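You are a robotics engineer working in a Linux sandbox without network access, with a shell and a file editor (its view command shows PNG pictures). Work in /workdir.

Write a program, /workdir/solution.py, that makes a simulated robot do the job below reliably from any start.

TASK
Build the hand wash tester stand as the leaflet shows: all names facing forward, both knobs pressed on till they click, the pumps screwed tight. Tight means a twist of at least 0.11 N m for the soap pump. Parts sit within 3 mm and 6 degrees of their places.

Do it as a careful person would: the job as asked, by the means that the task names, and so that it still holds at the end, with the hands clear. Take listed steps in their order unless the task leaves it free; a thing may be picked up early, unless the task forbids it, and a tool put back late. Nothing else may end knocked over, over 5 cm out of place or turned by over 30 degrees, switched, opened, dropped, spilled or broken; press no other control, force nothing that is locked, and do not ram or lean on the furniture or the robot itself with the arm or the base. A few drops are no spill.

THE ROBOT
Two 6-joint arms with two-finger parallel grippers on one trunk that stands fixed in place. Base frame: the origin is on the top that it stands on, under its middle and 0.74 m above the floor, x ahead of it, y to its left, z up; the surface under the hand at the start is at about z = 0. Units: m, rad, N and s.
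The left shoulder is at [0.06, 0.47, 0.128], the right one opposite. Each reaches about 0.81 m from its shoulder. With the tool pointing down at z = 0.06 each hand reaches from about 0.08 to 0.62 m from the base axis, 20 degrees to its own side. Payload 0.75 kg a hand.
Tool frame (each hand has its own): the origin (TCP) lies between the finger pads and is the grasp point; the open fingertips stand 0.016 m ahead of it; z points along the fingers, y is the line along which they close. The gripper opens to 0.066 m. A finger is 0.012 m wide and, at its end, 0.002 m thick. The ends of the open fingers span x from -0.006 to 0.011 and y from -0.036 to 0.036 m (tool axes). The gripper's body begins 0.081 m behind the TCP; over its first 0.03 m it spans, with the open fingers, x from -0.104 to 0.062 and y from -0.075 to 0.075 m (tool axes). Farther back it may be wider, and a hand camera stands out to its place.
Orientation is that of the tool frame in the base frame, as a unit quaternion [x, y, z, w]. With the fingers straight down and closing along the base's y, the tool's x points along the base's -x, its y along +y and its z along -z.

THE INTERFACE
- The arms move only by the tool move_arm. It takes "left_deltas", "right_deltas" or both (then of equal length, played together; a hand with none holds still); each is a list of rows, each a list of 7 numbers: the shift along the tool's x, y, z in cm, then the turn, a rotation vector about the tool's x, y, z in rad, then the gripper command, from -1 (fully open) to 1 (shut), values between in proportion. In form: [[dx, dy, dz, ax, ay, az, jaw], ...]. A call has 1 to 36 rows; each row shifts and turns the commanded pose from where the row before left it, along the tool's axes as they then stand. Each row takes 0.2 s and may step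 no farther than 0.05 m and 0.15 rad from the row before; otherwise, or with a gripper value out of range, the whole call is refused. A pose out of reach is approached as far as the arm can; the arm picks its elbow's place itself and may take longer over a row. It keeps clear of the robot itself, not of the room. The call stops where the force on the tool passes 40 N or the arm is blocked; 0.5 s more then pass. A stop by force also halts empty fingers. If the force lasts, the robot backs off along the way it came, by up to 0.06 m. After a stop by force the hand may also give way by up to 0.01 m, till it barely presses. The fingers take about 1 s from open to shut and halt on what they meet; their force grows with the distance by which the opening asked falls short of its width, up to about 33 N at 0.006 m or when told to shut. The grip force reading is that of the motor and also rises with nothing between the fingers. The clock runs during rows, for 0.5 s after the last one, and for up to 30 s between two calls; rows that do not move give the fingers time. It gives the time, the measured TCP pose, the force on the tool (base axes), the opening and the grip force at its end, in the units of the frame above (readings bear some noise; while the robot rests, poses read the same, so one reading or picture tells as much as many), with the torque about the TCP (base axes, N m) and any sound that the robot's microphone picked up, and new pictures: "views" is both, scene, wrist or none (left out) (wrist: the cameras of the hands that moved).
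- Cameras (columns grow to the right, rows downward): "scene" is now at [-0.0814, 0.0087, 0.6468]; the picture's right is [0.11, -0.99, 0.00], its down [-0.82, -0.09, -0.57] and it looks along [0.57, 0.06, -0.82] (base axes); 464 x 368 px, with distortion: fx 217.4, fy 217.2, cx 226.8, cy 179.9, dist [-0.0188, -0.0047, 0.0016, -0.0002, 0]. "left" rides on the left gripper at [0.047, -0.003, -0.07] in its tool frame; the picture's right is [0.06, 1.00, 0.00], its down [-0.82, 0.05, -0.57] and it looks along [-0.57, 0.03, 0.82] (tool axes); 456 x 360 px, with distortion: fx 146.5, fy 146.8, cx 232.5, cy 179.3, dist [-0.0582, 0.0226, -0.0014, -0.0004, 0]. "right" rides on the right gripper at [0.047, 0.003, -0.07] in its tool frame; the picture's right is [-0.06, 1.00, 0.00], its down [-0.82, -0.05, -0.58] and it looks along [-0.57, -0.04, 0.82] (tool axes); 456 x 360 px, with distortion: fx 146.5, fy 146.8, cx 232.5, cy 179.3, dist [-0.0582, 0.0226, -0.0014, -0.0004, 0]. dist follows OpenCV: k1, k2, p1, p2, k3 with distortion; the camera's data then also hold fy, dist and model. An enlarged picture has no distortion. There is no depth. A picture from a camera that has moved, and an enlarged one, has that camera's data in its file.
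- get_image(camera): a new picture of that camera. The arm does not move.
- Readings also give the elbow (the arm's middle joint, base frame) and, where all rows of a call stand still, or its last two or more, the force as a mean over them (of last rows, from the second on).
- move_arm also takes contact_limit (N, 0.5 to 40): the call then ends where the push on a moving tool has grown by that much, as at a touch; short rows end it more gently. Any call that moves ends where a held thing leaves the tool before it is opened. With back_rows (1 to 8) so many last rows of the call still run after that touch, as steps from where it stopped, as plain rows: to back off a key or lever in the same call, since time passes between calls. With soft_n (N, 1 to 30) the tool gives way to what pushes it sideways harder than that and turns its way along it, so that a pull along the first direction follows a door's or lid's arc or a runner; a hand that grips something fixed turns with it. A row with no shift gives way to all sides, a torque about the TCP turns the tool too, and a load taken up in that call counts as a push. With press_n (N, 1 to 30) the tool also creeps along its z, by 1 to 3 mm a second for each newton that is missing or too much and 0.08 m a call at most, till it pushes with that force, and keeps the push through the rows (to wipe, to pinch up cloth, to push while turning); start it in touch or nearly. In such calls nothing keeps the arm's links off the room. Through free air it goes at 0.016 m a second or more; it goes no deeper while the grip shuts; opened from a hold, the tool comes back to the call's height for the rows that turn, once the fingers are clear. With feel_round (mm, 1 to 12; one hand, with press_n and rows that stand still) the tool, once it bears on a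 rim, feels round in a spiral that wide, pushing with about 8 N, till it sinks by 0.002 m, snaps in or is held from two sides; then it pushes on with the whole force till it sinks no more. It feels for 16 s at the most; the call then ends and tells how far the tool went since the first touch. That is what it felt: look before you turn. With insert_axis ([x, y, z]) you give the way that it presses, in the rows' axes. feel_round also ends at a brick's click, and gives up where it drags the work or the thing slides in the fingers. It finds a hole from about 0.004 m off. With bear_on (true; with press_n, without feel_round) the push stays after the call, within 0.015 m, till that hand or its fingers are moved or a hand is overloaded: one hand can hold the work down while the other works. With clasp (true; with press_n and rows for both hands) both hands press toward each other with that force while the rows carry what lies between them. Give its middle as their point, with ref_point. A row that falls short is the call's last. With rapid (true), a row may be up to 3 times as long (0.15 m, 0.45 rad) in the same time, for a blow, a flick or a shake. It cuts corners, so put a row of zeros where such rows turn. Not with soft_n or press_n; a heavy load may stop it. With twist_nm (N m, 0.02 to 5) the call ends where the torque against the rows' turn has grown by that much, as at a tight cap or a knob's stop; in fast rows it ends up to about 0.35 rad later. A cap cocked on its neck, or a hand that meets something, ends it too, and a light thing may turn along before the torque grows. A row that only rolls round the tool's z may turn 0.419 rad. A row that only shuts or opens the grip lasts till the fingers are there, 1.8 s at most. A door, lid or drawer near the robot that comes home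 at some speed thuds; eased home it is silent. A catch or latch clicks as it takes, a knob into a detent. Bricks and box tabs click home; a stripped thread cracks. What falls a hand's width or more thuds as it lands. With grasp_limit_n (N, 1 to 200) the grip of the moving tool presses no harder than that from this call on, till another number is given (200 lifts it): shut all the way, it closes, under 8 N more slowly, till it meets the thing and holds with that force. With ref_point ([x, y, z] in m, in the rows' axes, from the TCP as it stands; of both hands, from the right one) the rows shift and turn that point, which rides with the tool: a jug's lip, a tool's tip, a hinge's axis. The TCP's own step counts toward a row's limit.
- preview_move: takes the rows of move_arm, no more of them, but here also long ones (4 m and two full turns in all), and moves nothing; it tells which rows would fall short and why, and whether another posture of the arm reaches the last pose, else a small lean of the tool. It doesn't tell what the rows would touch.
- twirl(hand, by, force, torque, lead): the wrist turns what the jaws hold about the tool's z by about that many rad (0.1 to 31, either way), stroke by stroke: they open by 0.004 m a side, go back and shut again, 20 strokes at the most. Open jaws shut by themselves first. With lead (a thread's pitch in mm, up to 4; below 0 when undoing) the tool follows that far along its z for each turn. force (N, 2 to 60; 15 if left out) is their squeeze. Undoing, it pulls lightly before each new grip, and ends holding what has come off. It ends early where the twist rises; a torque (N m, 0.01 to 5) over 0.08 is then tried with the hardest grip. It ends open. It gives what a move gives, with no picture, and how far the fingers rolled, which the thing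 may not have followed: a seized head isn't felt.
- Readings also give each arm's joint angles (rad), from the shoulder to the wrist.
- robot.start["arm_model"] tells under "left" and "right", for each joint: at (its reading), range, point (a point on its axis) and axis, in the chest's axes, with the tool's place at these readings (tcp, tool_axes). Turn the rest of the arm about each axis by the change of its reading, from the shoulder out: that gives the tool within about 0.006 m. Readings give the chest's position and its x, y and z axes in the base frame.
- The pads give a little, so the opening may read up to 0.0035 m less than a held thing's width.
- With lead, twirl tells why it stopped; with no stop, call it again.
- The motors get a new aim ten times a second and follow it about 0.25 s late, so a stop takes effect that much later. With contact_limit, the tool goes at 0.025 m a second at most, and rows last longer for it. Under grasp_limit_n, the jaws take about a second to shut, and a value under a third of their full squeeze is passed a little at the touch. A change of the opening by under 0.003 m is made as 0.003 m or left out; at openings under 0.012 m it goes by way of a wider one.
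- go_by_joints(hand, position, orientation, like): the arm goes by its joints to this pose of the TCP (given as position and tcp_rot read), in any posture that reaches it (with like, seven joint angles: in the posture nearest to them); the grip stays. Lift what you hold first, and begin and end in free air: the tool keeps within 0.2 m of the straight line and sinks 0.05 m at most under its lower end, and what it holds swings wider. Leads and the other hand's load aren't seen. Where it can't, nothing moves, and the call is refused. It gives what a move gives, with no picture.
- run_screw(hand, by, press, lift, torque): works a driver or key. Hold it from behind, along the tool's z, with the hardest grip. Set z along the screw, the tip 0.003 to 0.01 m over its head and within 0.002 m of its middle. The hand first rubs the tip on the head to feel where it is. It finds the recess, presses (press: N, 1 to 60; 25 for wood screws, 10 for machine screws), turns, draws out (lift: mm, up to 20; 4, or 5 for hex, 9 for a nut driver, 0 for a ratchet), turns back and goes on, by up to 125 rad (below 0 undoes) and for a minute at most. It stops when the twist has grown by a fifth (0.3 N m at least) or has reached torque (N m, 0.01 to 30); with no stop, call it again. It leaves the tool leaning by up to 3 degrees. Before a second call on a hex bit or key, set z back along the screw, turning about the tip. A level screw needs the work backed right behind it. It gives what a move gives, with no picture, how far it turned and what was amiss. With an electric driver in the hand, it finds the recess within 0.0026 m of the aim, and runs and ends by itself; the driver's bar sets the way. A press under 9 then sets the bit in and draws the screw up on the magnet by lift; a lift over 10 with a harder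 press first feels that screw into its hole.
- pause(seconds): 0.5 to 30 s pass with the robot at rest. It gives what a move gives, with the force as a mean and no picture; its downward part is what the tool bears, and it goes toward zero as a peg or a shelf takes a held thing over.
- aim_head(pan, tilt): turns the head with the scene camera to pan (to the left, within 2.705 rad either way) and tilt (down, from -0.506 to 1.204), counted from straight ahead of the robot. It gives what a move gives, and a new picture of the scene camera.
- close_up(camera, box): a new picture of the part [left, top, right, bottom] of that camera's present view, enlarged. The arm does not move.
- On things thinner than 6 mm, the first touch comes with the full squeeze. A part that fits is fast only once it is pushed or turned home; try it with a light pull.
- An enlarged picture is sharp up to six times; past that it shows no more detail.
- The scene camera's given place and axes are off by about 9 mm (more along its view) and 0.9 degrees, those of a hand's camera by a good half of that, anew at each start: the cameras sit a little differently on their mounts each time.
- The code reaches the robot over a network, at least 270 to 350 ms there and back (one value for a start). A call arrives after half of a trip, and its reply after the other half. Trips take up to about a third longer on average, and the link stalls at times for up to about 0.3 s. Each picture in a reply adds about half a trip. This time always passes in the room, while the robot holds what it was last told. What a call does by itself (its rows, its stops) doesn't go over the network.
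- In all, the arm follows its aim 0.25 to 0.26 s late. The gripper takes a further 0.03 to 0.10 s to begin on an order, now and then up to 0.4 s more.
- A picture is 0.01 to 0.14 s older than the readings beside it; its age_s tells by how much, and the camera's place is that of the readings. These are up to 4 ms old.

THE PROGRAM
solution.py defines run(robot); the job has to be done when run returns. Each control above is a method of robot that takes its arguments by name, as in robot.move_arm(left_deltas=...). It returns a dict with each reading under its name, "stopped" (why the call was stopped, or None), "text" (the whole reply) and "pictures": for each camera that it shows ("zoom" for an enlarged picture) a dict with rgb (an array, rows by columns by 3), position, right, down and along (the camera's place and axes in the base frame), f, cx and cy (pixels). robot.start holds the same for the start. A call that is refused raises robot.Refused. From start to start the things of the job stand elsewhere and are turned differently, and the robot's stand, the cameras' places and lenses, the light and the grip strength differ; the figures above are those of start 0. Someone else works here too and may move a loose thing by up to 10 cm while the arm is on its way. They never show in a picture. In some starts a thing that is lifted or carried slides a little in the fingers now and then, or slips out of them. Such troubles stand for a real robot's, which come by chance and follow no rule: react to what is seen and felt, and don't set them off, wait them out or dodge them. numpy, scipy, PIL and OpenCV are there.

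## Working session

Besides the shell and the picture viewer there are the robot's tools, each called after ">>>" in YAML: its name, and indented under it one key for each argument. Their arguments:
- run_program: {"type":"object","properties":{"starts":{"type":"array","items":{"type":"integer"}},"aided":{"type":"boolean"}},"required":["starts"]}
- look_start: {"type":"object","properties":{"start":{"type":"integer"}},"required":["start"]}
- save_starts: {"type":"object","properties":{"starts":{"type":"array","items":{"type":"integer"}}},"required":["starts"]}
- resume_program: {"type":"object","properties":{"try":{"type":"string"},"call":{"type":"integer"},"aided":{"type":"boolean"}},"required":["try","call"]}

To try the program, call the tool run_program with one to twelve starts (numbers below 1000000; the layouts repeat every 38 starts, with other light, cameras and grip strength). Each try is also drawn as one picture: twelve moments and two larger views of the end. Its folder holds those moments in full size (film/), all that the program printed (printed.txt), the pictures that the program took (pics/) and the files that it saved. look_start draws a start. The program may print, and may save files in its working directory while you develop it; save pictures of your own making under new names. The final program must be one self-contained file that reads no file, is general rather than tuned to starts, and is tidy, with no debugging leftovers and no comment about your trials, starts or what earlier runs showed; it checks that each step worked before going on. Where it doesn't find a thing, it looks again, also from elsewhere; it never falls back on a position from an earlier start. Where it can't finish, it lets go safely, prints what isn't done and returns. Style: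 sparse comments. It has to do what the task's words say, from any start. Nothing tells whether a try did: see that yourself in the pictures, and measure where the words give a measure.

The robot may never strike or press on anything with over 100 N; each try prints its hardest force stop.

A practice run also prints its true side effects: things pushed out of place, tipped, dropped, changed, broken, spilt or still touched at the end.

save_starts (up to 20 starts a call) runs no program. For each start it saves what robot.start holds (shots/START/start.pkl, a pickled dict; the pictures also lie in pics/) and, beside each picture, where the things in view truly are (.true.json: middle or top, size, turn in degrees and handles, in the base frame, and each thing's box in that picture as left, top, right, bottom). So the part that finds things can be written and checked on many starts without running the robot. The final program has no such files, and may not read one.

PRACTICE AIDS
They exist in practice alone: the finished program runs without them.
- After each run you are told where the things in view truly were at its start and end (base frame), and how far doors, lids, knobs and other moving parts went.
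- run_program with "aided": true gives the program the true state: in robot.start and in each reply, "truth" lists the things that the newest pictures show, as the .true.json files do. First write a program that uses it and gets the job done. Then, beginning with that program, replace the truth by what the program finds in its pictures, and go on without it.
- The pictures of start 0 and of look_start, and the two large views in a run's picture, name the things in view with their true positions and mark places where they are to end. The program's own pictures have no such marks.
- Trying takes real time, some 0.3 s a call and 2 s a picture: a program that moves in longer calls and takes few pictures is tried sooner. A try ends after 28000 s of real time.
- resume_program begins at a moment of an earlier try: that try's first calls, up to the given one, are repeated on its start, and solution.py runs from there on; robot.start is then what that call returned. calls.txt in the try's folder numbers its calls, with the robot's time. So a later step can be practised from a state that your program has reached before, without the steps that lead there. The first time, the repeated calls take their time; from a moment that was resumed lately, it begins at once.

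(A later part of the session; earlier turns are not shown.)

```bash
cd /workdir; ls; ls src exp tools runs; wc -l src/*.py
```

```text
exp
pics
runs
shots
solution.py
src
start0
tools
view
exp:
cal1.pkl
cal1.py
cal2.py
cal3.py
cal4.py
cal5.py
debug.py
e1.py
e2.py
e3.py
fing.py
geo1.py
lag.py
lib0.py
mounts.pkl

runs:
001_start0
003_start1
004_start1
005_start1
005_start4
005_start7
006_start4

src:
00_head.py
10_shapes.py
20_vision.py
30_arm.py
40_room.py
50_calibration.py

tools:
common.py
dev.py
mont.py
   79 src/00_head.py
  174 src/10_shapes.py
  206 src/20_vision.py
  220 src/30_arm.py
  114 src/40_room.py
  110 src/50_calibration.py
  903 total
```

```bash
cd /workdir; cat src/00_head.py src/10_shapes.py src/20_vision.py
```

```text
"""Builds the hand wash tester stand: bottles, tiles, bar, knobs, pumps."""
import itertools

import cv2
import numpy as np
from scipy import ndimage
from scipy.optimize import least_squares
from scipy.spatial import ConvexHull
from scipy.spatial.transform import Rotation

MM = 0.001
DEG = np.pi / 180
X, Y, Z = np.eye(3)
norm = np.linalg.norm
inv = np.linalg.inv


class Failed(Exception):
    """A step did not work out."""


# ---------------------------------------------------------------- geometry

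def turn(rotvec):
    return Rotation.from_rotvec(rotvec).as_matrix()


def rotvec(R):
    return Rotation.from_matrix(R).as_rotvec()


def frame(R=np.eye(3), p=(0, 0, 0)):
    R, p = np.asarray(R), np.asarray(p, float)
    M = np.zeros(np.broadcast_shapes(R.shape[:-2], p.shape[:-1]) + (4, 4))
    M[..., :3, :3], M[..., :3, 3], M[..., 3, 3] = R, p, 1
    return M


def shift(p):
    return frame(p=p)


def spin(axis, angle):
    return frame(turn(np.multiply.outer(angle, axis)))


def carry(M, points):
    return np.asarray(points) @ np.swapaxes(M[..., :3, :3], -1, -2) + (
        M[..., None, :3, 3] if np.ndim(points) > 1 else M[..., :3, 3])


def nudge(M, twist, pivot):
    """M shifted by twist[:3] and turned by twist[3:] about a point, in the outer axes."""
    R = turn(twist[..., 3:])
    return frame(R, twist[..., :3] + pivot - R @ pivot) @ M


def offset(A, B, pivot):
    """The twist that nudges A to B."""
    D = B @ inv(A)
    return np.concatenate([carry(D, pivot) - pivot, rotvec(D[..., :3, :3])], -1)


def unit(v):
    return v / np.maximum(norm(v, axis=-1, keepdims=True), 1e-12)


def wrap(angle):
    return (angle + np.pi) % (2 * np.pi) - np.pi


def heading(v):
    return np.arctan2(v[..., 1], v[..., 0])


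def between(a, b):
    return np.arccos(np.clip(np.sum(unit(a) * unit(b), -1), -1, 1))


# ---------------------------------------------------------------- shapes of the parts

class Solid:
    """A convex body."""

    def __init__(self, corners):
        self.corners = np.asarray(corners, float)
        self.planes = np.unique(ConvexHull(self.corners).equations.round(6), axis=0)
        self.centre = self.corners.mean(0)
        self.radius = norm(self.corners - self.centre, axis=1).max()

    def gap(self, points):
        return (points @ self.planes[:, :3].T + self.planes[:, 3]).max(-1)

    def hides(self, points, eye, grown=0.0):
        start = points @ self.planes[:, :3].T + self.planes[:, 3] - grown
        slope = (eye - points) @ self.planes[:, :3].T + 1e-12
        t = -start / slope
        return np.where(slope < 0, t, 0).max(1) < np.minimum(np.where(slope > 0, t, 1).min(1), 1)


def block(low, high):
    return Solid(list(itertools.product(*zip(low, high))))


class Shape:
    """Solids and sampled edges of a thing. Sizes are given in mm."""

    def __init__(self, step):
        self.step = step
        self.solids = []
        self.points, self.along, self.face_a, self.face_b = (np.zeros((0, 3)) for _ in range(4))
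        self.radius, self.edge = np.zeros(0), np.zeros(0, int)

    def add(self, points, along, face_a, face_b, radius=0.0):
        n = len(points)
        self.points = np.vstack([self.points, points * MM])
        self.along = np.vstack([self.along, np.broadcast_to(along, (n, 3))])
        self.face_a = np.vstack([self.face_a, np.broadcast_to(face_a, (n, 3))])
        self.face_b = np.vstack([self.face_b, np.broadcast_to(face_b, (n, 3))])
        self.radius = np.append(self.radius, np.broadcast_to(radius * MM, n))
        self.edge = np.append(self.edge, np.full(n, self.edge.max(initial=-1) + 1))

    def spread(self, length):
        n = max(3, round(length / self.step))
        return (np.arange(n) + 0.75) / (n + 0.5)

    def line(self, a, b, face_a, face_b, radius=0.0):
        self.add(a + np.outer(self.spread(norm(b - a)), b - a), unit(b - a), face_a, face_b, radius)

    def ring(self, centre, r, up, out=1, radius=0.0):
        n = max(12, round(2 * np.pi * r / self.step))
        radial = turn(np.outer(np.arange(n) * 2 * np.pi / n, Z))[:, :, 0]
        self.add(centre + radial * (r - radius) - up * radius * Z, np.cross(Z, radial), up * Z, out * radial, radius)

    def box(self, low, high, radius=0.0):
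        low, high = np.array(low, float), np.array(high, float)
        self.solids.append(block(low * MM, high * MM))
        mid, half = (low + high) / 2, (high - low) / 2 - radius
        for t, a, b in ((X, Y, Z), (Y, Z, X), (Z, X, Y)):
            for i, j in itertools.product((-1, 1), repeat=2):
                corner = mid + (i * a + j * b) * half
                self.line(corner - t * half, corner + t * half, i * a, j * b, radius)
        return self

    def drum(self, r, z0, z1, r1=None, at=(0, 0), rims=(-1, 1), sides=True, radius=0.0):
        r1 = r if r1 is None else r1
        radial = turn(np.outer(np.arange(12) * np.pi / 6, Z))[:, :, 0]
        foot, top = np.array([*at, z0], float), np.array([*at, z1], float)
        self.solids.append(Solid(np.vstack([foot + radial * r, top + radial * r1]) * MM))
        for up in rims:
            self.ring(top if up > 0 else foot, r1 if up > 0 else r, up, radius=radius)
        s = self.spread(z1 - z0)
        for side in (-1, 1) if sides else ():
            self.add(foot + np.outer(s, top - foot), side * Z, 0 * Z, 0 * Z, r + s * (r1 - r))
        return self

    def recess(self, centre, length, width):
        half = np.array([length, width, 0]) / 2
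        for t, out in ((X, Y), (X, -Y), (Y, X), (Y, -X)):
            mid = centre + out * half
            self.line(mid - t * half, mid + t * half, Z, -Z - 0.01 * out)

    @property
    def corners(self):
        return np.vstack([solid.corners for solid in self.solids])

    def seen_from(self, eye):
        """Visible edge samples: indices, places, outward directions, and which lie on an outline."""
        sight = unit(eye - self.points)
        a, b = np.sum(sight * self.face_a, 1), np.sum(sight * self.face_b, 1)
        ridge = self.face_a + self.face_b
        flank = ~ridge.any(1)
        out = unit(np.cross(self.along, sight))
        out[np.sum(out * ridge, 1) < 0] *= -1
        outline = np.where(flank, np.abs(np.sum(sight * self.along, 1)) < 0.97, (a > 0) != (b > 0))
        crease = (a > 0.25) & (b > 0.25)
        points = self.points + self.radius[:, None] * np.where(outline[:, None], out, unit(ridge))
        shown = outline | crease
        probe = points + 0.4 * MM * np.where(outline[:, None], out, sight)
        for solid in self.solids:
            shown &= ~solid.hides(probe + sight * MM, eye, -0.1 * MM)
        index = np.flatnonzero(shown)
        return index, points[index], out[index], outline[index]


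COLOURS = ("pink", "yellow", "green", "purple")
POCKET_X = (-90, -30, 30, 90)
POST_X = (-136, 136)
ROW_Y, SLOT_Y = 15.8, -35.1
BASE_TOP, POCKET_FLOOR, SLOT_FLOOR, BAR_Z, PIN_TOP = 28, 6, 14, 80, 97
SHOULDER, NECK_TOP = 72, 94


def base_shape():
    shape = Shape(5).box((-152, -50, 0), (152, 50, BASE_TOP))
    shape.solids = [block(np.multiply((-152, -50, 0), MM), np.multiply((152, 50, BASE_TOP - 0.5), MM))]
    for x in POCKET_X:
        shape.recess(np.array([x, ROW_Y, BASE_TOP - 0.5]), 43.7, 43.7)
        shape.recess(np.array([x, SLOT_Y, BASE_TOP - 0.5]), 45.7, 13.7)
    for x in POST_X:
        shape.drum(6, BASE_TOP, BAR_Z, at=(x, ROW_Y), rims=(), sides=False)
        shape.drum(3, BAR_Z, PIN_TOP, at=(x, ROW_Y), rims=(), sides=False)
    return shape


def bottle_shape():
    return Shape(2.5).box((-21, -21, 0), (21, 21, SHOULDER), 2).drum(11, SHOULDER, NECK_TOP, rims=(1,))


def tile_shape():
    return Shape(2).box((-22, -6, 0), (22, 6, 30), 1.5)


def bar_shape():
    shape = Shape(3).box((-150, -20, 0), (150, 20, 7))
    for x in POCKET_X:
        shape.ring(np.array([x, 0, 7]), 12.3, 1, -1)
    for x in POST_X:
        shape.ring(np.array([x, 0, 7]), 3.5, 1, -1)
    return shape


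def knob_shape():
    return Shape(1.5).drum(10, 0, 14).drum(10, 14, 18, 7, rims=(1,), sides=False)


def pump_shape(nozzle=True):
    shape = Shape(1.8).drum(15, 0, 18, radius=0.8).drum(4.5, 18, 29, rims=()).drum(11, 29, 42, radius=1.8)
    shape.drum(5.5, -12, 0, rims=()).drum(2.2, -20, -12, 5.5, rims=()).drum(2, -65, -20, rims=(-1,))
    return shape.box((-4, -26, 34), (4, -8, 41), 1.5) if nozzle else shape


def holder_shape():
    return Shape(4).box((-55, -55, 0), (55, 55, 74))


def finger_shape(side):
    """A finger, from its tip's inner face. Only the edges that the hand's camera sees are sampled."""
    shape, mirror, facing = Shape(2), np.array([1, side, 1]), unit(np.array([47, 0, -80.0]))
    for a, b, out in (((9.05, -0.4, 15.9), (16.25, 15.5, -20), X + side * Y),
                      ((-1.2, -0.2, 15.9), (-15.7, 3.4, -30), -side * Y),
                      ((9.05, -0.1, 15.9), (-1.2, -0.2, 15.9), -side * Y)):
        shape.line(a * mirror, b * mirror, facing, 0.01 * out - facing)
    for sections in (((16, -1.2, 9, 0, 0.5), (-40, -19, 20.3, 4, 24.5)),
                     ((-38, -19, 20, 4, 24), (-52, -27, 30, 5, 29), (-76, -25, 25, 7, 29))):
        shape.solids.append(Solid([np.array([x, y, z]) * mirror * MM for z, x0, x1, y0, y1 in sections
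                                   for x in (x0, x1) for y in (y0, y1)]))
    return shape


FINGERS = {side: finger_shape(side) for side in (-1, 1)}


# ---------------------------------------------------------------- fitting shapes to pictures

HUES = {"wood": (31, 10), "yellow": (50, 8), "green": (141, 30), "purple": (263, 22), "pink": (340, 17)}


def balanced(rgb):
    """The picture scaled so that the grey table top comes out near 1 in each channel."""
    image = rgb.astype(np.float32)
    smooth = cv2.blur(image, (5, 5))[::3, ::3].reshape(-1, 3) + 1
    level = smooth.mean(1)
    cast = smooth / level[:, None]
    grey = (level > 45) & (np.abs(cast[:, 1] - 1.02) < 0.05) & (np.abs(cast[:, 2] - cast[:, 0] - 0.15) < 0.45)
    if grey.sum() < 50:
        return image / 110
    return image / (np.median(cast[grey], 0) * np.median(level[grey])).astype(np.float32)


class View:
    """A picture with its lens, and the best known pose of its camera."""

    def __init__(self, picture):
        self.rgb = balanced(picture["rgb"])
        self.size = np.array(self.rgb.shape[1::-1])
        self.focal = np.array([picture["f"], picture.get("fy", picture["f"])])
        self.centre = np.array([picture["cx"], picture["cy"]]) - 0.5
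        self.dist = np.array(picture.get("dist", np.zeros(5)), float)
        axes = np.array([picture["right"], picture["down"], picture["along"]]).T
        self.pose = self.given = frame(turn(rotvec(axes)), picture["position"])
        self.fingers = []
        self.maps = {}

    def pixels(self, local):
        depth = np.maximum(local[..., 2], 1e-3)
        x, y = np.clip(local[..., 0] / depth, -4, 4), np.clip(local[..., 1] / depth, -4, 4)
        if self.dist.any():
            k1, k2, p1, p2, _ = self.dist
            r = x * x + y * y
            k = 1 + r * (k1 + k2 * r)
            x, y = x * k + 2 * p1 * x * y + p2 * (r + 2 * x * x), y * k + p1 * (r + 2 * y * y) + 2 * p2 * x * y
        return np.stack([x, y], -1) * self.focal + self.centre

    def project(self, points):
        return self.pixels(carry(inv(self.pose), points))

    def inside(self, uv, margin=2):
        return np.all((uv >= margin) & (uv <= self.size - 1 - margin), -1)

    def tone(self, name):
        """How much each pixel looks like the named material, from 0 to about 1."""
        if name not in self.maps:
            smooth = cv2.GaussianBlur(self.rgb, (0, 0), 0.9)
            hue, saturation, value = cv2.split(cv2.cvtColor(smooth + 0.02, cv2.COLOR_RGB2HSV))
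            if name in HUES:
                middle, width = HUES[name]
                tone = np.exp(-(((hue - middle + 180) % 360 - 180) / width) ** 4)
                tone *= np.clip(saturation / 0.2 - 0.6, 0, 1) * np.clip(value / 0.12 - 0.8, 0, 1)
                if name == "wood":
                    bright = np.percentile(value[tone > 0.5], 80) if (tone > 0.5).any() else 1
                    tone *= np.minimum(value / bright, 1.2)
            elif name == "black":
                tone = np.clip((0.7 - value) / 0.45, 0, 1.3)
            else:
                tone = smooth.min(2) * np.clip(2 - saturation / 0.2, 0, 1)
            self.maps[name] = tone.astype(np.float32)
        return self.maps[name]


def sample(image, uv):
    uv = uv.astype(np.float32)
    return cv2.remap(image, uv[..., 0], uv[..., 1], cv2.INTER_LINEAR, borderMode=cv2.BORDER_REPLICATE)


class Guess:
    """A pose that may be off by about `spread` (three shifts, three turns) along `axes`."""

    def __init__(self, pose, spread=(0,) * 6, pivot=None, axes=np.eye(3)):
        self.start = pose
        self.pivot = pose[:3, 3] if pivot is None else pivot
        self.spread = np.kron(np.eye(2), axes) * np.multiply(spread, [MM] * 3 + [DEG] * 3)
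        self.u = np.zeros(6)
        self.covariance = self.spread @ self.spread.T

    def at(self, u):
        return nudge(self.start, u @ self.spread.T, self.pivot)

    @property
    def pose(self):
        return self.at(self.u)


class Sight:
    """One shape as one view shows it. `screens` are (solid, pose) pairs that may hide it."""

    def __init__(self, view, shape, tone, thing, camera=None, screens=()):
        self.view, self.shape, self.tone, self.thing = view, shape, view.tone(tone), thing
        self.camera = camera or Guess(view.pose)
        self.screens = list(screens)
        self.share = self.count = self.cover = 0

    def pixels(self, points, thing=None, camera=None):
        thing = self.thing.pose if thing is None else thing
        camera = self.camera.pose if camera is None else camera
        return self.view.pixels(carry(inv(camera) @ thing, points))

    def varied(self, points, guess, u):
        pose = guess.at(u)
        return self.pixels(points, pose if guess is self.thing else None, pose if guess is self.camera else None)

    def choose(self):
        """Picks the edge samples that should be visible."""
        thing, camera = self.thing.pose, self.camera.pose
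        index, points, out, outline = self.shape.seen_from(carry(inv(thing), camera[:3, 3]))
        keep = self.view.inside(self.pixels(points)) & (carry(inv(camera) @ thing, points)[:, 2] > 0.01)
        for solid, pose in self.screens + [(solid, camera @ pose) for solid, pose in self.view.fingers]:
            to_solid = inv(pose)
            keep &= ~solid.hides(carry(to_solid @ thing, points), carry(to_solid, camera[:3, 3]), MM)
        self.cover = keep.sum() / max(len(keep), 1)
        self.index, self.points, self.outline = index[keep], points[keep], outline[keep]
        self.uv = self.pixels(self.points)
        self.tangent = unit(self.pixels(self.points + 0.2 * MM * self.shape.along[self.index]) - self.uv)
        self.normal = self.tangent[:, ::-1] * [1, -1]
        outward = np.sum((self.pixels(self.points + MM * out[keep]) - self.uv) * self.normal, 1)
        self.normal[outward < 0] *= -1
        self.scale = np.abs(outward) + 1e-6
        return len(self.index) >= 6

    def contrast(self, uv, blur):
        """How well the outline, placed at uv, parts the shape's material from the rest."""
        tone = cv2.GaussianBlur(self.tone, (0, 0), blur)
        uv, step = uv[:, self.outline], self.normal[self.outline] * (blur + 1)
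        rise = (sample(tone, uv - step) - sample(tone, uv + step)) * self.view.inside(uv)
        return np.tanh(rise / 0.3).sum(1) / max(self.outline.sum(), 1)

    def seek(self, guess, grain, draws=1200):
        """Coarse search over one guess; `grain` is the size of the shape's features in mm."""
        rng = np.random.default_rng(0)
        best, width, score = guess.u[None], 1.3, [0]
        for blur in (1, 0.7, 0.5, 0.3):
            if not self.choose() or not self.outline.any():
                return 0
            tries = best[rng.integers(len(best), size=draws)] + rng.normal(0, width, (draws, 6))
            tries[:len(best)] = best
            score = self.contrast(self.varied(self.points, guess, tries), max(0.8, blur * grain * np.median(self.scale)))
            best = tries[np.argsort(0.002 * np.sum(tries ** 2, 1) - score)[:8]]
            guess.u, width, draws = best[0], width * (0.25 if blur == 1 else 0.5), 400
        return max(score)

    def match(self, reach):
        """Finds the picture's edge within `reach` mm of each sample."""
        if not self.choose():
            self.found, self.weight = self.uv, np.zeros(len(self.uv))
            return
        span = np.clip(reach * self.scale, 2.5, 30)
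        steps = np.arange(-int(span.max()) - 4, int(span.max()) + 5)
        line = self.uv[:, None] + steps[:, None] * self.normal[:, None]
        side = (self.tangent * np.clip(self.scale * self.shape.step / 5, 0.5, 2)[:, None])[:, None]
        colour = sum(sample(self.view.rgb, line + k * side) for k in range(-2, 3)) / 5
        tone = sum(sample(self.tone, line + k * side) for k in (-1.5, 0, 1.5)) / 3
        strength = norm(ndimage.gaussian_filter1d(colour, 1.0, axis=1, order=1), axis=2)
        before, here, after = strength[:, 2:-4], strength[:, 3:-3], strength[:, 4:-2]
        inner, outer = tone[:, :-6], tone[:, 6:]
        fitting = np.where(self.outline[:, None], np.clip((inner - outer) / 0.3, 0, 1), np.clip(inner + outer, 0, 1))
        quality = np.minimum(here / 0.04, 1 + here) * fitting * ((here >= before) & (here > after))
        away = steps[3:-3] / span[:, None]
        rows, best = np.arange(len(line)), np.argmax(quality * np.maximum(1 - 0.6 * away ** 2, 0), 1)
        a, b, c = before[rows, best], here[rows, best], after[rows, best]
        fine = np.clip(0.5 * (a - c) / np.minimum(a - 2 * b + c, -1e-9), -0.5, 0.5)
        self.found = self.uv + (steps[3:-3][best] + fine)[:, None] * self.normal
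        self.weight = np.clip(quality[rows, best] * 1.5 - 0.1, 0, 1) * np.where(self.outline, 1, 0.3)

    def misses(self, uv):
        return np.sum((uv - self.found) * self.normal, -1)


def fit(sights, reaches=(3, 2, 1.2, 0.8)):
    """Moves all guesses till the shapes' edges lie on those in the pictures."""
    guesses = list({id(g): g for s in sights for g in (s.thing, s.camera) if g.spread.any()}.values())
    size = 6 * len(guesses)
    for reach in reaches:
        for sight in sights:
            sight.match(reach)
        for strictness in (1, 0.6, 0.4):
            hessian, slope = np.eye(size), np.concatenate([g.u for g in guesses])
            for sight in sights:
                miss = sight.misses(sight.pixels(sight.points))
                jacobian = np.zeros((size, len(miss)))
                for i, g in enumerate(guesses):
                    if g is sight.thing or g is sight.camera:
                        moved = sight.varied(sight.points, g, g.u + 1e-3 * np.eye(6))
                        jacobian[6 * i:6 * i + 6] = (sight.misses(moved) - miss) / 1e-3
                tolerance = np.maximum(strictness * reach * sight.scale, 0.6)
                weight = sight.weight / (1 + (miss / tolerance) ** 2) ** 2 / (1 + (0.5 * sight.scale) ** 2)
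                hessian += (jacobian * weight) @ jacobian.T
                slope += jacobian @ (weight * miss)
            for g, step in zip(guesses, np.linalg.solve(hessian, slope).reshape(-1, 6)):
                g.u = g.u - step
    covariance = inv(hessian)
    for i, g in enumerate(guesses):
        g.covariance = g.spread @ covariance[6 * i:6 * i + 6, 6 * i:6 * i + 6] @ g.spread.T
    for sight in sights:
        miss = np.abs(sight.misses(sight.pixels(sight.points)))
        sight.good = (miss < np.maximum(1.0, 0.6 * sight.scale)) & (sight.weight > 0.1)
        sight.count = np.sum(sight.good & sight.outline)
        sight.share = sight.count / max(sight.outline.sum(), 1)
```

```bash
cd /workdir; cat src/30_arm.py src/40_room.py
```

```text
# ---------------------------------------------------------------- arms

UPPER, FORE, HAND = np.array([0.06, 0, 0.3]), 0.3, 0.1998
JOINT_LOW = np.array([-2.0, -1.2, 0.4, -2.9, 0.25, -2.97])
JOINT_HIGH = np.array([2.0, 1.17, 2.85, 2.9, 2.12, 2.97])
FRICTION = np.array([6.3, 11, 8.5, 2, 2.5, 6.5]) * 1e-3
OPEN = 0.066


def beads(a, b, r0, r1, n):
    return np.column_stack([np.linspace(a, b, n), np.linspace(r0, r1, n)]) * MM


FINGER_BALLS = np.vstack([beads((x0, 1, 15), (x1, 4.5, 3), 1.5, 4, 4) for x0, x1 in ((0, -2), (8, 8))]
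                         + [beads((x0, 6.5, -4), (x1, 17, -52), 5.5, 15, 6) for x0, x1 in ((-3, -15), (8, 16))])
HAND_BALLS = np.vstack([beads((x, -65, -89), (x, 65, -89), 23, 23, 7) for x in (-12, 12)]
                       + [beads((55, 0, -85), (40, 0, -88), 20, 16, 2), beads((0, 0, -120), (0, 0, -200), 40, 48, 3),
                          beads((-50, 0, -128), (-105, 0, -122), 30, 38, 3)])
UPPER_BALLS = np.vstack([beads((0, 0, 150), (0, 0, 300), 24, 24, 4), beads((60, 0, 300), (60, 0, 300), 55, 55, 1)])
FORE_BALLS = beads((0, 0, 60), (0, 0, 250), 38, 42, 4)


def place_balls(M, balls):
    centres = carry(M, balls[:, :3])
    return np.concatenate([centres, np.broadcast_to(balls[:, 3:], centres.shape[:-1] + (1,))], -1)


def hand_balls(opening):
    finger = FINGER_BALLS + [0, opening / 2, 0, 0]
    return np.vstack([finger, finger * [1, -1, 1, 1], HAND_BALLS])


class Link:
    """The connection to the robot, with its latest readings."""

    def __init__(self, robot):
        self.robot, self.state = robot, robot.start

    def call(self, name, **arguments):
        try:
            reply = getattr(self.robot, name)(**arguments)
        except self.robot.Refused as refusal:
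            raise Failed(f"{name} was refused: {refusal}")
        if "left_position" in reply:
            self.state = reply
        return reply


class Camera:
    def __init__(self, link, name):
        self.link, self.name = link, name
        self.wide = View(link.robot.start["pictures"][name])
        self.error = np.eye(4)

    def eye(self):
        return self.wide.given @ self.error

    def locate(self, view):
        view.pose = view.given @ self.error
        return view

    def shoot(self, points=None, margin=8):
        """A picture, enlarged so that it just holds the given points."""
        if points is None:
            return self.locate(View(self.link.call("get_image", camera=self.name)["pictures"][self.name]))
        size = self.wide.size
        local = carry(inv(self.eye()), points)
        uv = np.clip(local[:, :2] / np.maximum(local[:, 2:], 0.005) * self.wide.focal + self.wide.centre, 0, size)
        low, high = uv.min(0) - margin, uv.max(0) + margin
        half = size * np.clip(max((high - low) / size), 1 / 6, 0.98) / 2
        middle = np.clip((low + high) / 2, half, size - half)
        box = np.round([*(middle - half), *(middle + half)]).astype(int).tolist()
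        return self.locate(View(self.link.call("close_up", camera=self.name, box=box)["pictures"]["zoom"]))


class Arm(Camera):
    """One arm and its camera. Joint angles and poses are the true ones, as far as calibration knows them."""

    def __init__(self, link, name):
        super().__init__(link, name)
        self.side = 1 if name == "left" else -1
        self.shoulder = np.array([0.06, 0.47 * self.side, 0.128])
        self.zero = np.zeros(6)
        self.mount = self.nominal_mount = inv(self.read_pose()) @ self.wide.given
        self.aim = None
        self.jaw = OPEN
        self.trim = np.zeros((2, 6))
        self.held = self.grasp = None

    def reading(self, key):
        return self.link.state[f"{self.name}_{key}"]

    def read_pose(self):
        return frame(Rotation.from_quat(self.reading("tcp_rot")).as_matrix(), self.reading("position"))

    @property
    def q(self):
        return self.solve(self.read_pose()) + self.zero

    @property
    def pose(self):
        return self.tool(self.q)

    @property
    def opening(self):
        return self.reading("grip_width")

    def links(self, q):
        q = np.moveaxis(q, -1, 0)
        upper = shift(self.shoulder) @ spin(Z, q[0]) @ spin(Y, q[1])
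        fore = upper @ shift(UPPER) @ spin(Y, q[2])
        return upper, fore, fore @ shift(FORE * Z) @ spin(Z, q[3]) @ spin(Y, q[4]) @ spin(Z, q[5]) @ shift(HAND * Z)

    def tool(self, q):
        return self.links(q)[2]

    def solve(self, M):
        wrist = M[..., :3, 3] - HAND * M[..., :3, 2] - self.shoulder
        a, crank, d = norm(UPPER), np.arctan2(UPPER[0], UPPER[2]), norm(wrist, axis=-1)
        lean = between(wrist, Z) - np.arccos(np.clip((a * a + d * d - FORE ** 2) / (2 * a * d), -1, 1))
        bend = np.pi - np.arccos(np.clip((a * a + FORE ** 2 - d * d) / (2 * a * FORE), -1, 1))
        N = spin(Y, -lean - bend) @ spin(Z, -heading(wrist)) @ M
        return np.stack([heading(wrist), lean - crank, bend + crank, np.arctan2(N[..., 1, 2], N[..., 0, 2]),
                         np.arccos(np.clip(N[..., 2, 2], -1, 1)), np.arctan2(N[..., 2, 1], -N[..., 2, 0])], -1)

    @staticmethod
    def leeway(q):
        return np.minimum(q - JOINT_LOW, JOINT_HIGH - q).min(-1)

    def balls(self, q, opening):
        upper, fore, tool = self.links(q)
        return np.concatenate([place_balls(tool, hand_balls(opening)), place_balls(upper, UPPER_BALLS),
                               place_balls(fore, FORE_BALLS)], -2)

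    def sag(self, q):
        """How far the weight of the arm turns the shoulder and the elbow past their commands."""
        upper, fore, tool = self.links(q)
        masses = [(0.8, carry(upper, [0.02, 0, 0.2])), (0.73, carry(fore, 0.185 * Z)), (0.66, carry(tool, -0.1 * Z))]
        sag = np.zeros(6)
        for joint, link in ((1, upper), (2, fore)):
            moment = sum(np.cross(at - link[:3, 3], -9.81 * mass * Z) for mass, at in masses[joint - 1:])
            sag[joint] = 0.003 * moment @ link[:3, 1]
        return sag

    def eye(self):
        return self.pose @ self.mount

    def locate(self, view):
        view.q = self.solve(view.given @ inv(self.nominal_mount)) + self.zero
        view.tool = self.tool(view.q)
        view.pose = view.tool @ self.mount
        view.fingers = [(solid, inv(self.mount) @ shift(side * self.opening / 2 * Y))
                        for side, finger in FINGERS.items() for solid in finger.solids]
        return view

    def take_over(self):
        """Commands the present pose anew, so that the commanded pose is known."""
        self.aim = self.tool(self.q - self.zero - self.sag(self.q))
        self.link.call("go_by_joints", hand=self.name, position=self.aim[:3, 3].tolist(),
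                       orientation=Rotation.from_matrix(self.aim[:3, :3]).as_quat().tolist(),
                       like=self.reading("joint angles"))

    def send(self, aims, **options):
        """Plays commanded poses; returns the reply, which tells of any stop."""
        rows, last = [], self.aim
        for aim in aims:
            step = inv(last) @ aim
            n = int(max(norm(step[:3, 3]) / 0.049, norm(rotvec(step[:3, :3])) / 0.149)) + 1
            for i in range(n):
                part = rotvec(step[:3, :3]) / n
                move = turn(-i * part) @ step[:3, 3] / n
                last = last @ frame(turn(part), move)
                rows.append(([*np.round([*move * 100, *part], 7).tolist(), float(1 - 2 * self.jaw / OPEN)], last))
        for first in range(0, len(rows), 36):
            chunk = rows[first:first + 36]
            reply = self.link.call("move_arm", **{f"{self.name}_deltas": [row for row, _ in chunk]}, **options)
            self.aim = chunk[-1][1]
            if reply["stopped"]:
                self.aim = self.read_pose()
                break
        return reply

    def follow(self, path, start=None, dwell=1, **options):
        """Moves through joint angles, leading each joint by its sag and its friction."""
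        last, aims, way = self.q if start is None else start, [], np.zeros(6)
        for q in path:
            way = np.clip(way + (q - last) / 0.0008, -1, 1)
            lead = way * (FRICTION + np.where(way > 0, *self.trim))
            aims.append(self.tool(q - self.zero - self.sag(q) + lead))
            last = q
        if dwell:
            aims += aims[-1:] * dwell + [self.tool(last - self.zero - self.sag(last) + np.subtract(*self.trim) / 2)]
        return self.send(aims, **options)

    def straight(self, start, goal, step):
        """Joint angles along a straight way of the tool."""
        twist = offset(start, goal, start[:3, 3])
        n = int(max(norm(twist[:3]) / step, norm(twist[3:]) / 0.1)) + 1
        path = self.solve(nudge(start, np.outer(np.arange(1, n + 1) / n, twist), start[:3, 3]))
        jump = np.abs(np.diff(np.vstack([self.solve(start), path]), axis=0)).max()
        if self.leeway(path).min() < min(self.leeway(self.solve(start)), 0) - 0.06 or jump > 1:
            raise Failed(f"the {self.name} hand can't go straight there")
        return path

    def glide(self, goal, step=0.012, start=None, dwell=1, **options):
        start = self.q if start is None else start
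        return self.follow(self.straight(self.tool(start), goal, step), start, dwell, **options)

    def learn(self, before, wanted, after):
        """Adjusts the friction lead by what a small free move fell short or overshot."""
        for j in np.flatnonzero(np.abs(wanted - before) > 0.0008):
            way = np.sign(wanted[j] - before[j])
            row = int(way < 0)
            self.trim[row, j] = np.clip(self.trim[row, j] + 0.7 * way * (wanted[j] - after[j]), -0.008, 0.008)

    def grip(self, opening, **options):
        self.jaw = np.clip(opening, 0, OPEN)
        return self.send([self.aim] * 2, **options)


# ---------------------------------------------------------------- keeping clear

WALL_Y, WALL_X = 0.572, 0.745
FIXTURES = [
    Shape(9).drum(52, 0, 45).solids[0],
    block((-0.03, -0.03, 0), (0.03, 0.03, 0.8)),
    block((-0.16, -0.07, 0.55), (0.03, 0.07, 0.8)),
    *[Shape(9).drum(105, 0, 80, at=(60, y)).solids[0] for y in (-470, 470)],
    Solid([(x, y, z) for y in (-0.23, 0.26) for x, z in ((0.505, 0), (0.62, 0.3), (0.75, 0.3), (0.75, 0))]),
    block((0.17, -1.0, 0), (0.52, -0.462, 0.05)),
    block((0.5, -1.0, 0), (0.75, -0.6, 0.3)),
]


def clearance(balls, obstacles, cap=0.05, floor=True):
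    """The least gap, for each set of balls, to the table, the walls and the obstacles."""
    centres, radii = balls[..., :3], balls[..., 3]
    gaps = np.minimum(WALL_Y - centres[..., 1], WALL_X - centres[..., 0])
    gaps = np.minimum((np.minimum(gaps, centres[..., 2] + 0.003) if floor else gaps) - radii, cap)
    for solid, pose in obstacles:
        corners = carry(pose, solid.corners)
        low, high = corners.min(0), corners.max(0)
        near = centres[..., 2] < high[2] + radii + cap
        for axis in (0, 1):
            near &= np.abs(centres[..., axis] - (low[axis] + high[axis]) / 2) < (high[axis] - low[axis]) / 2 + radii + cap
        if near.any():
            gaps[near] = np.minimum(gaps[near], solid.gap(carry(inv(pose), centres[near])) - radii[near])
    return gaps.min(-1)


def ramp(arm, a, b, pace=1.0):
    """Evenly spaced joint angles from a to b, one for each row of a move."""
    probe = arm.tool(np.linspace(a, b, 9))
    length = norm(np.diff(probe[:, :3, 3], axis=0), axis=1).max() * 8
    angle = norm(rotvec((inv(probe[:-1]) @ probe[1:])[:, :3, :3]), axis=1).max() * 8
    n = int(max(length / 0.04, angle / 0.135, np.abs(b - a).max() / 0.18) / pace) + 1
    return np.linspace(a, b, n + 1)[1:]


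class Room:
    """The robot, the things on its table, and free ways between them."""

    def __init__(self, robot):
        self.link = Link(robot)
        self.head = Camera(self.link, "scene")
        self.arms = [Arm(self.link, "left"), Arm(self.link, "right")]
        self.things = []

    def other(self, arm):
        return self.arms[arm is self.arms[0]]

    def screens(self, *ignored):
        return [(solid, thing.pose) for thing in self.things if thing.pose is not None and thing not in ignored
                for solid in thing.shape.solids]

    def obstacles(self, *ignored):
        return [(solid, np.eye(4)) for solid in FIXTURES] + self.screens(*ignored)

    def transit_gap(self, arm, path):
        balls = arm.balls(path, arm.opening)
        if arm.held:
            balls = np.concatenate([balls, place_balls(arm.tool(path) @ arm.grasp, arm.held.kind.balls)], -2)
        other = self.other(arm)
        theirs = other.balls(other.q, other.opening)[::2]
        apart = norm(balls[:, ::2, None, :3] - theirs[:, :3], axis=-1) - balls[:, ::2, None, 3] - theirs[:, 3]
        return np.minimum(clearance(balls, self.obstacles(arm.held)), apart.min((1, 2)) - 0.02)

    def route(self, arm, goal, margin):
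        start = arm.q
        ends = np.minimum(self.transit_gap(arm, np.array([start, goal])) - 0.003, margin)

        def free(a, b):
            path = ramp(arm, a, b, 0.35)
            along = [np.abs(path - end).max(1) for end in (start, goal)]
            needed = np.minimum(np.minimum(ends[0] + 0.04 * along[0], ends[1] + 0.04 * along[1]), margin)
            return np.all(self.transit_gap(arm, path) >= needed)

        def raised(q):
            lifts = [shift(h * Z + back * unit(arm.shoulder - arm.tool(q)[:3, 3]) * [1, 1, 0])
                     for h, back in ((0.04, 0), (0.08, 0.01), (0.13, 0.04), (0.18, 0.08))]
            ups = arm.solve(np.array(lifts) @ arm.tool(q))
            return [up for up in ups if arm.leeway(up) > 0 and np.abs(up - q).max() < 1.5 and free(q, up)]

        if free(start, goal):
            return [goal]
        firsts, lasts = [start] + raised(start), [goal] + raised(goal)
        pairs = sorted(itertools.product(range(len(firsts)), range(len(lasts))), key=sum)
        for i, j in pairs[1:]:
            if free(firsts[i], lasts[j]):
                return [firsts[i], lasts[j], goal]
        rng = np.random.default_rng(0)
        for width in np.linspace(0.1, 0.8, 250):
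            first, last = firsts[rng.integers(len(firsts))], lasts[rng.integers(len(lasts))]
            via = first + (last - first) * rng.uniform(0, 1, 6) + rng.normal(0, width, 6) * [0.5, 0.5, 0.7, 1, 1, 1]
            if arm.leeway(via) > 0 and free(first, via) and free(via, last):
                return [first, via, last, goal]
        raise Failed(f"no free way for the {arm.name} arm")

    def travel(self, arm, pose, margin=0.02):
        stops = [arm.q] + self.route(arm, arm.solve(pose), margin)
        path = np.vstack([ramp(arm, a, b) for a, b in zip(stops, stops[1:])])
        if len(path) > 2:
            path = np.vstack([path[:-1], path[-1] + np.outer([0.4, 0.1, 0], path[-2] - path[-1])])
        stopped = arm.follow(path)["stopped"]
        if stopped:
            raise Failed(stopped)

    def park(self, *arms):
        for arm in arms or self.arms:
            pose = shift((0.36, 0.43 * arm.side, 0.29)) @ spin(Y, np.pi)
            if np.abs(arm.q - arm.solve(pose)).max() > 0.15:
                self.travel(arm, pose)
```

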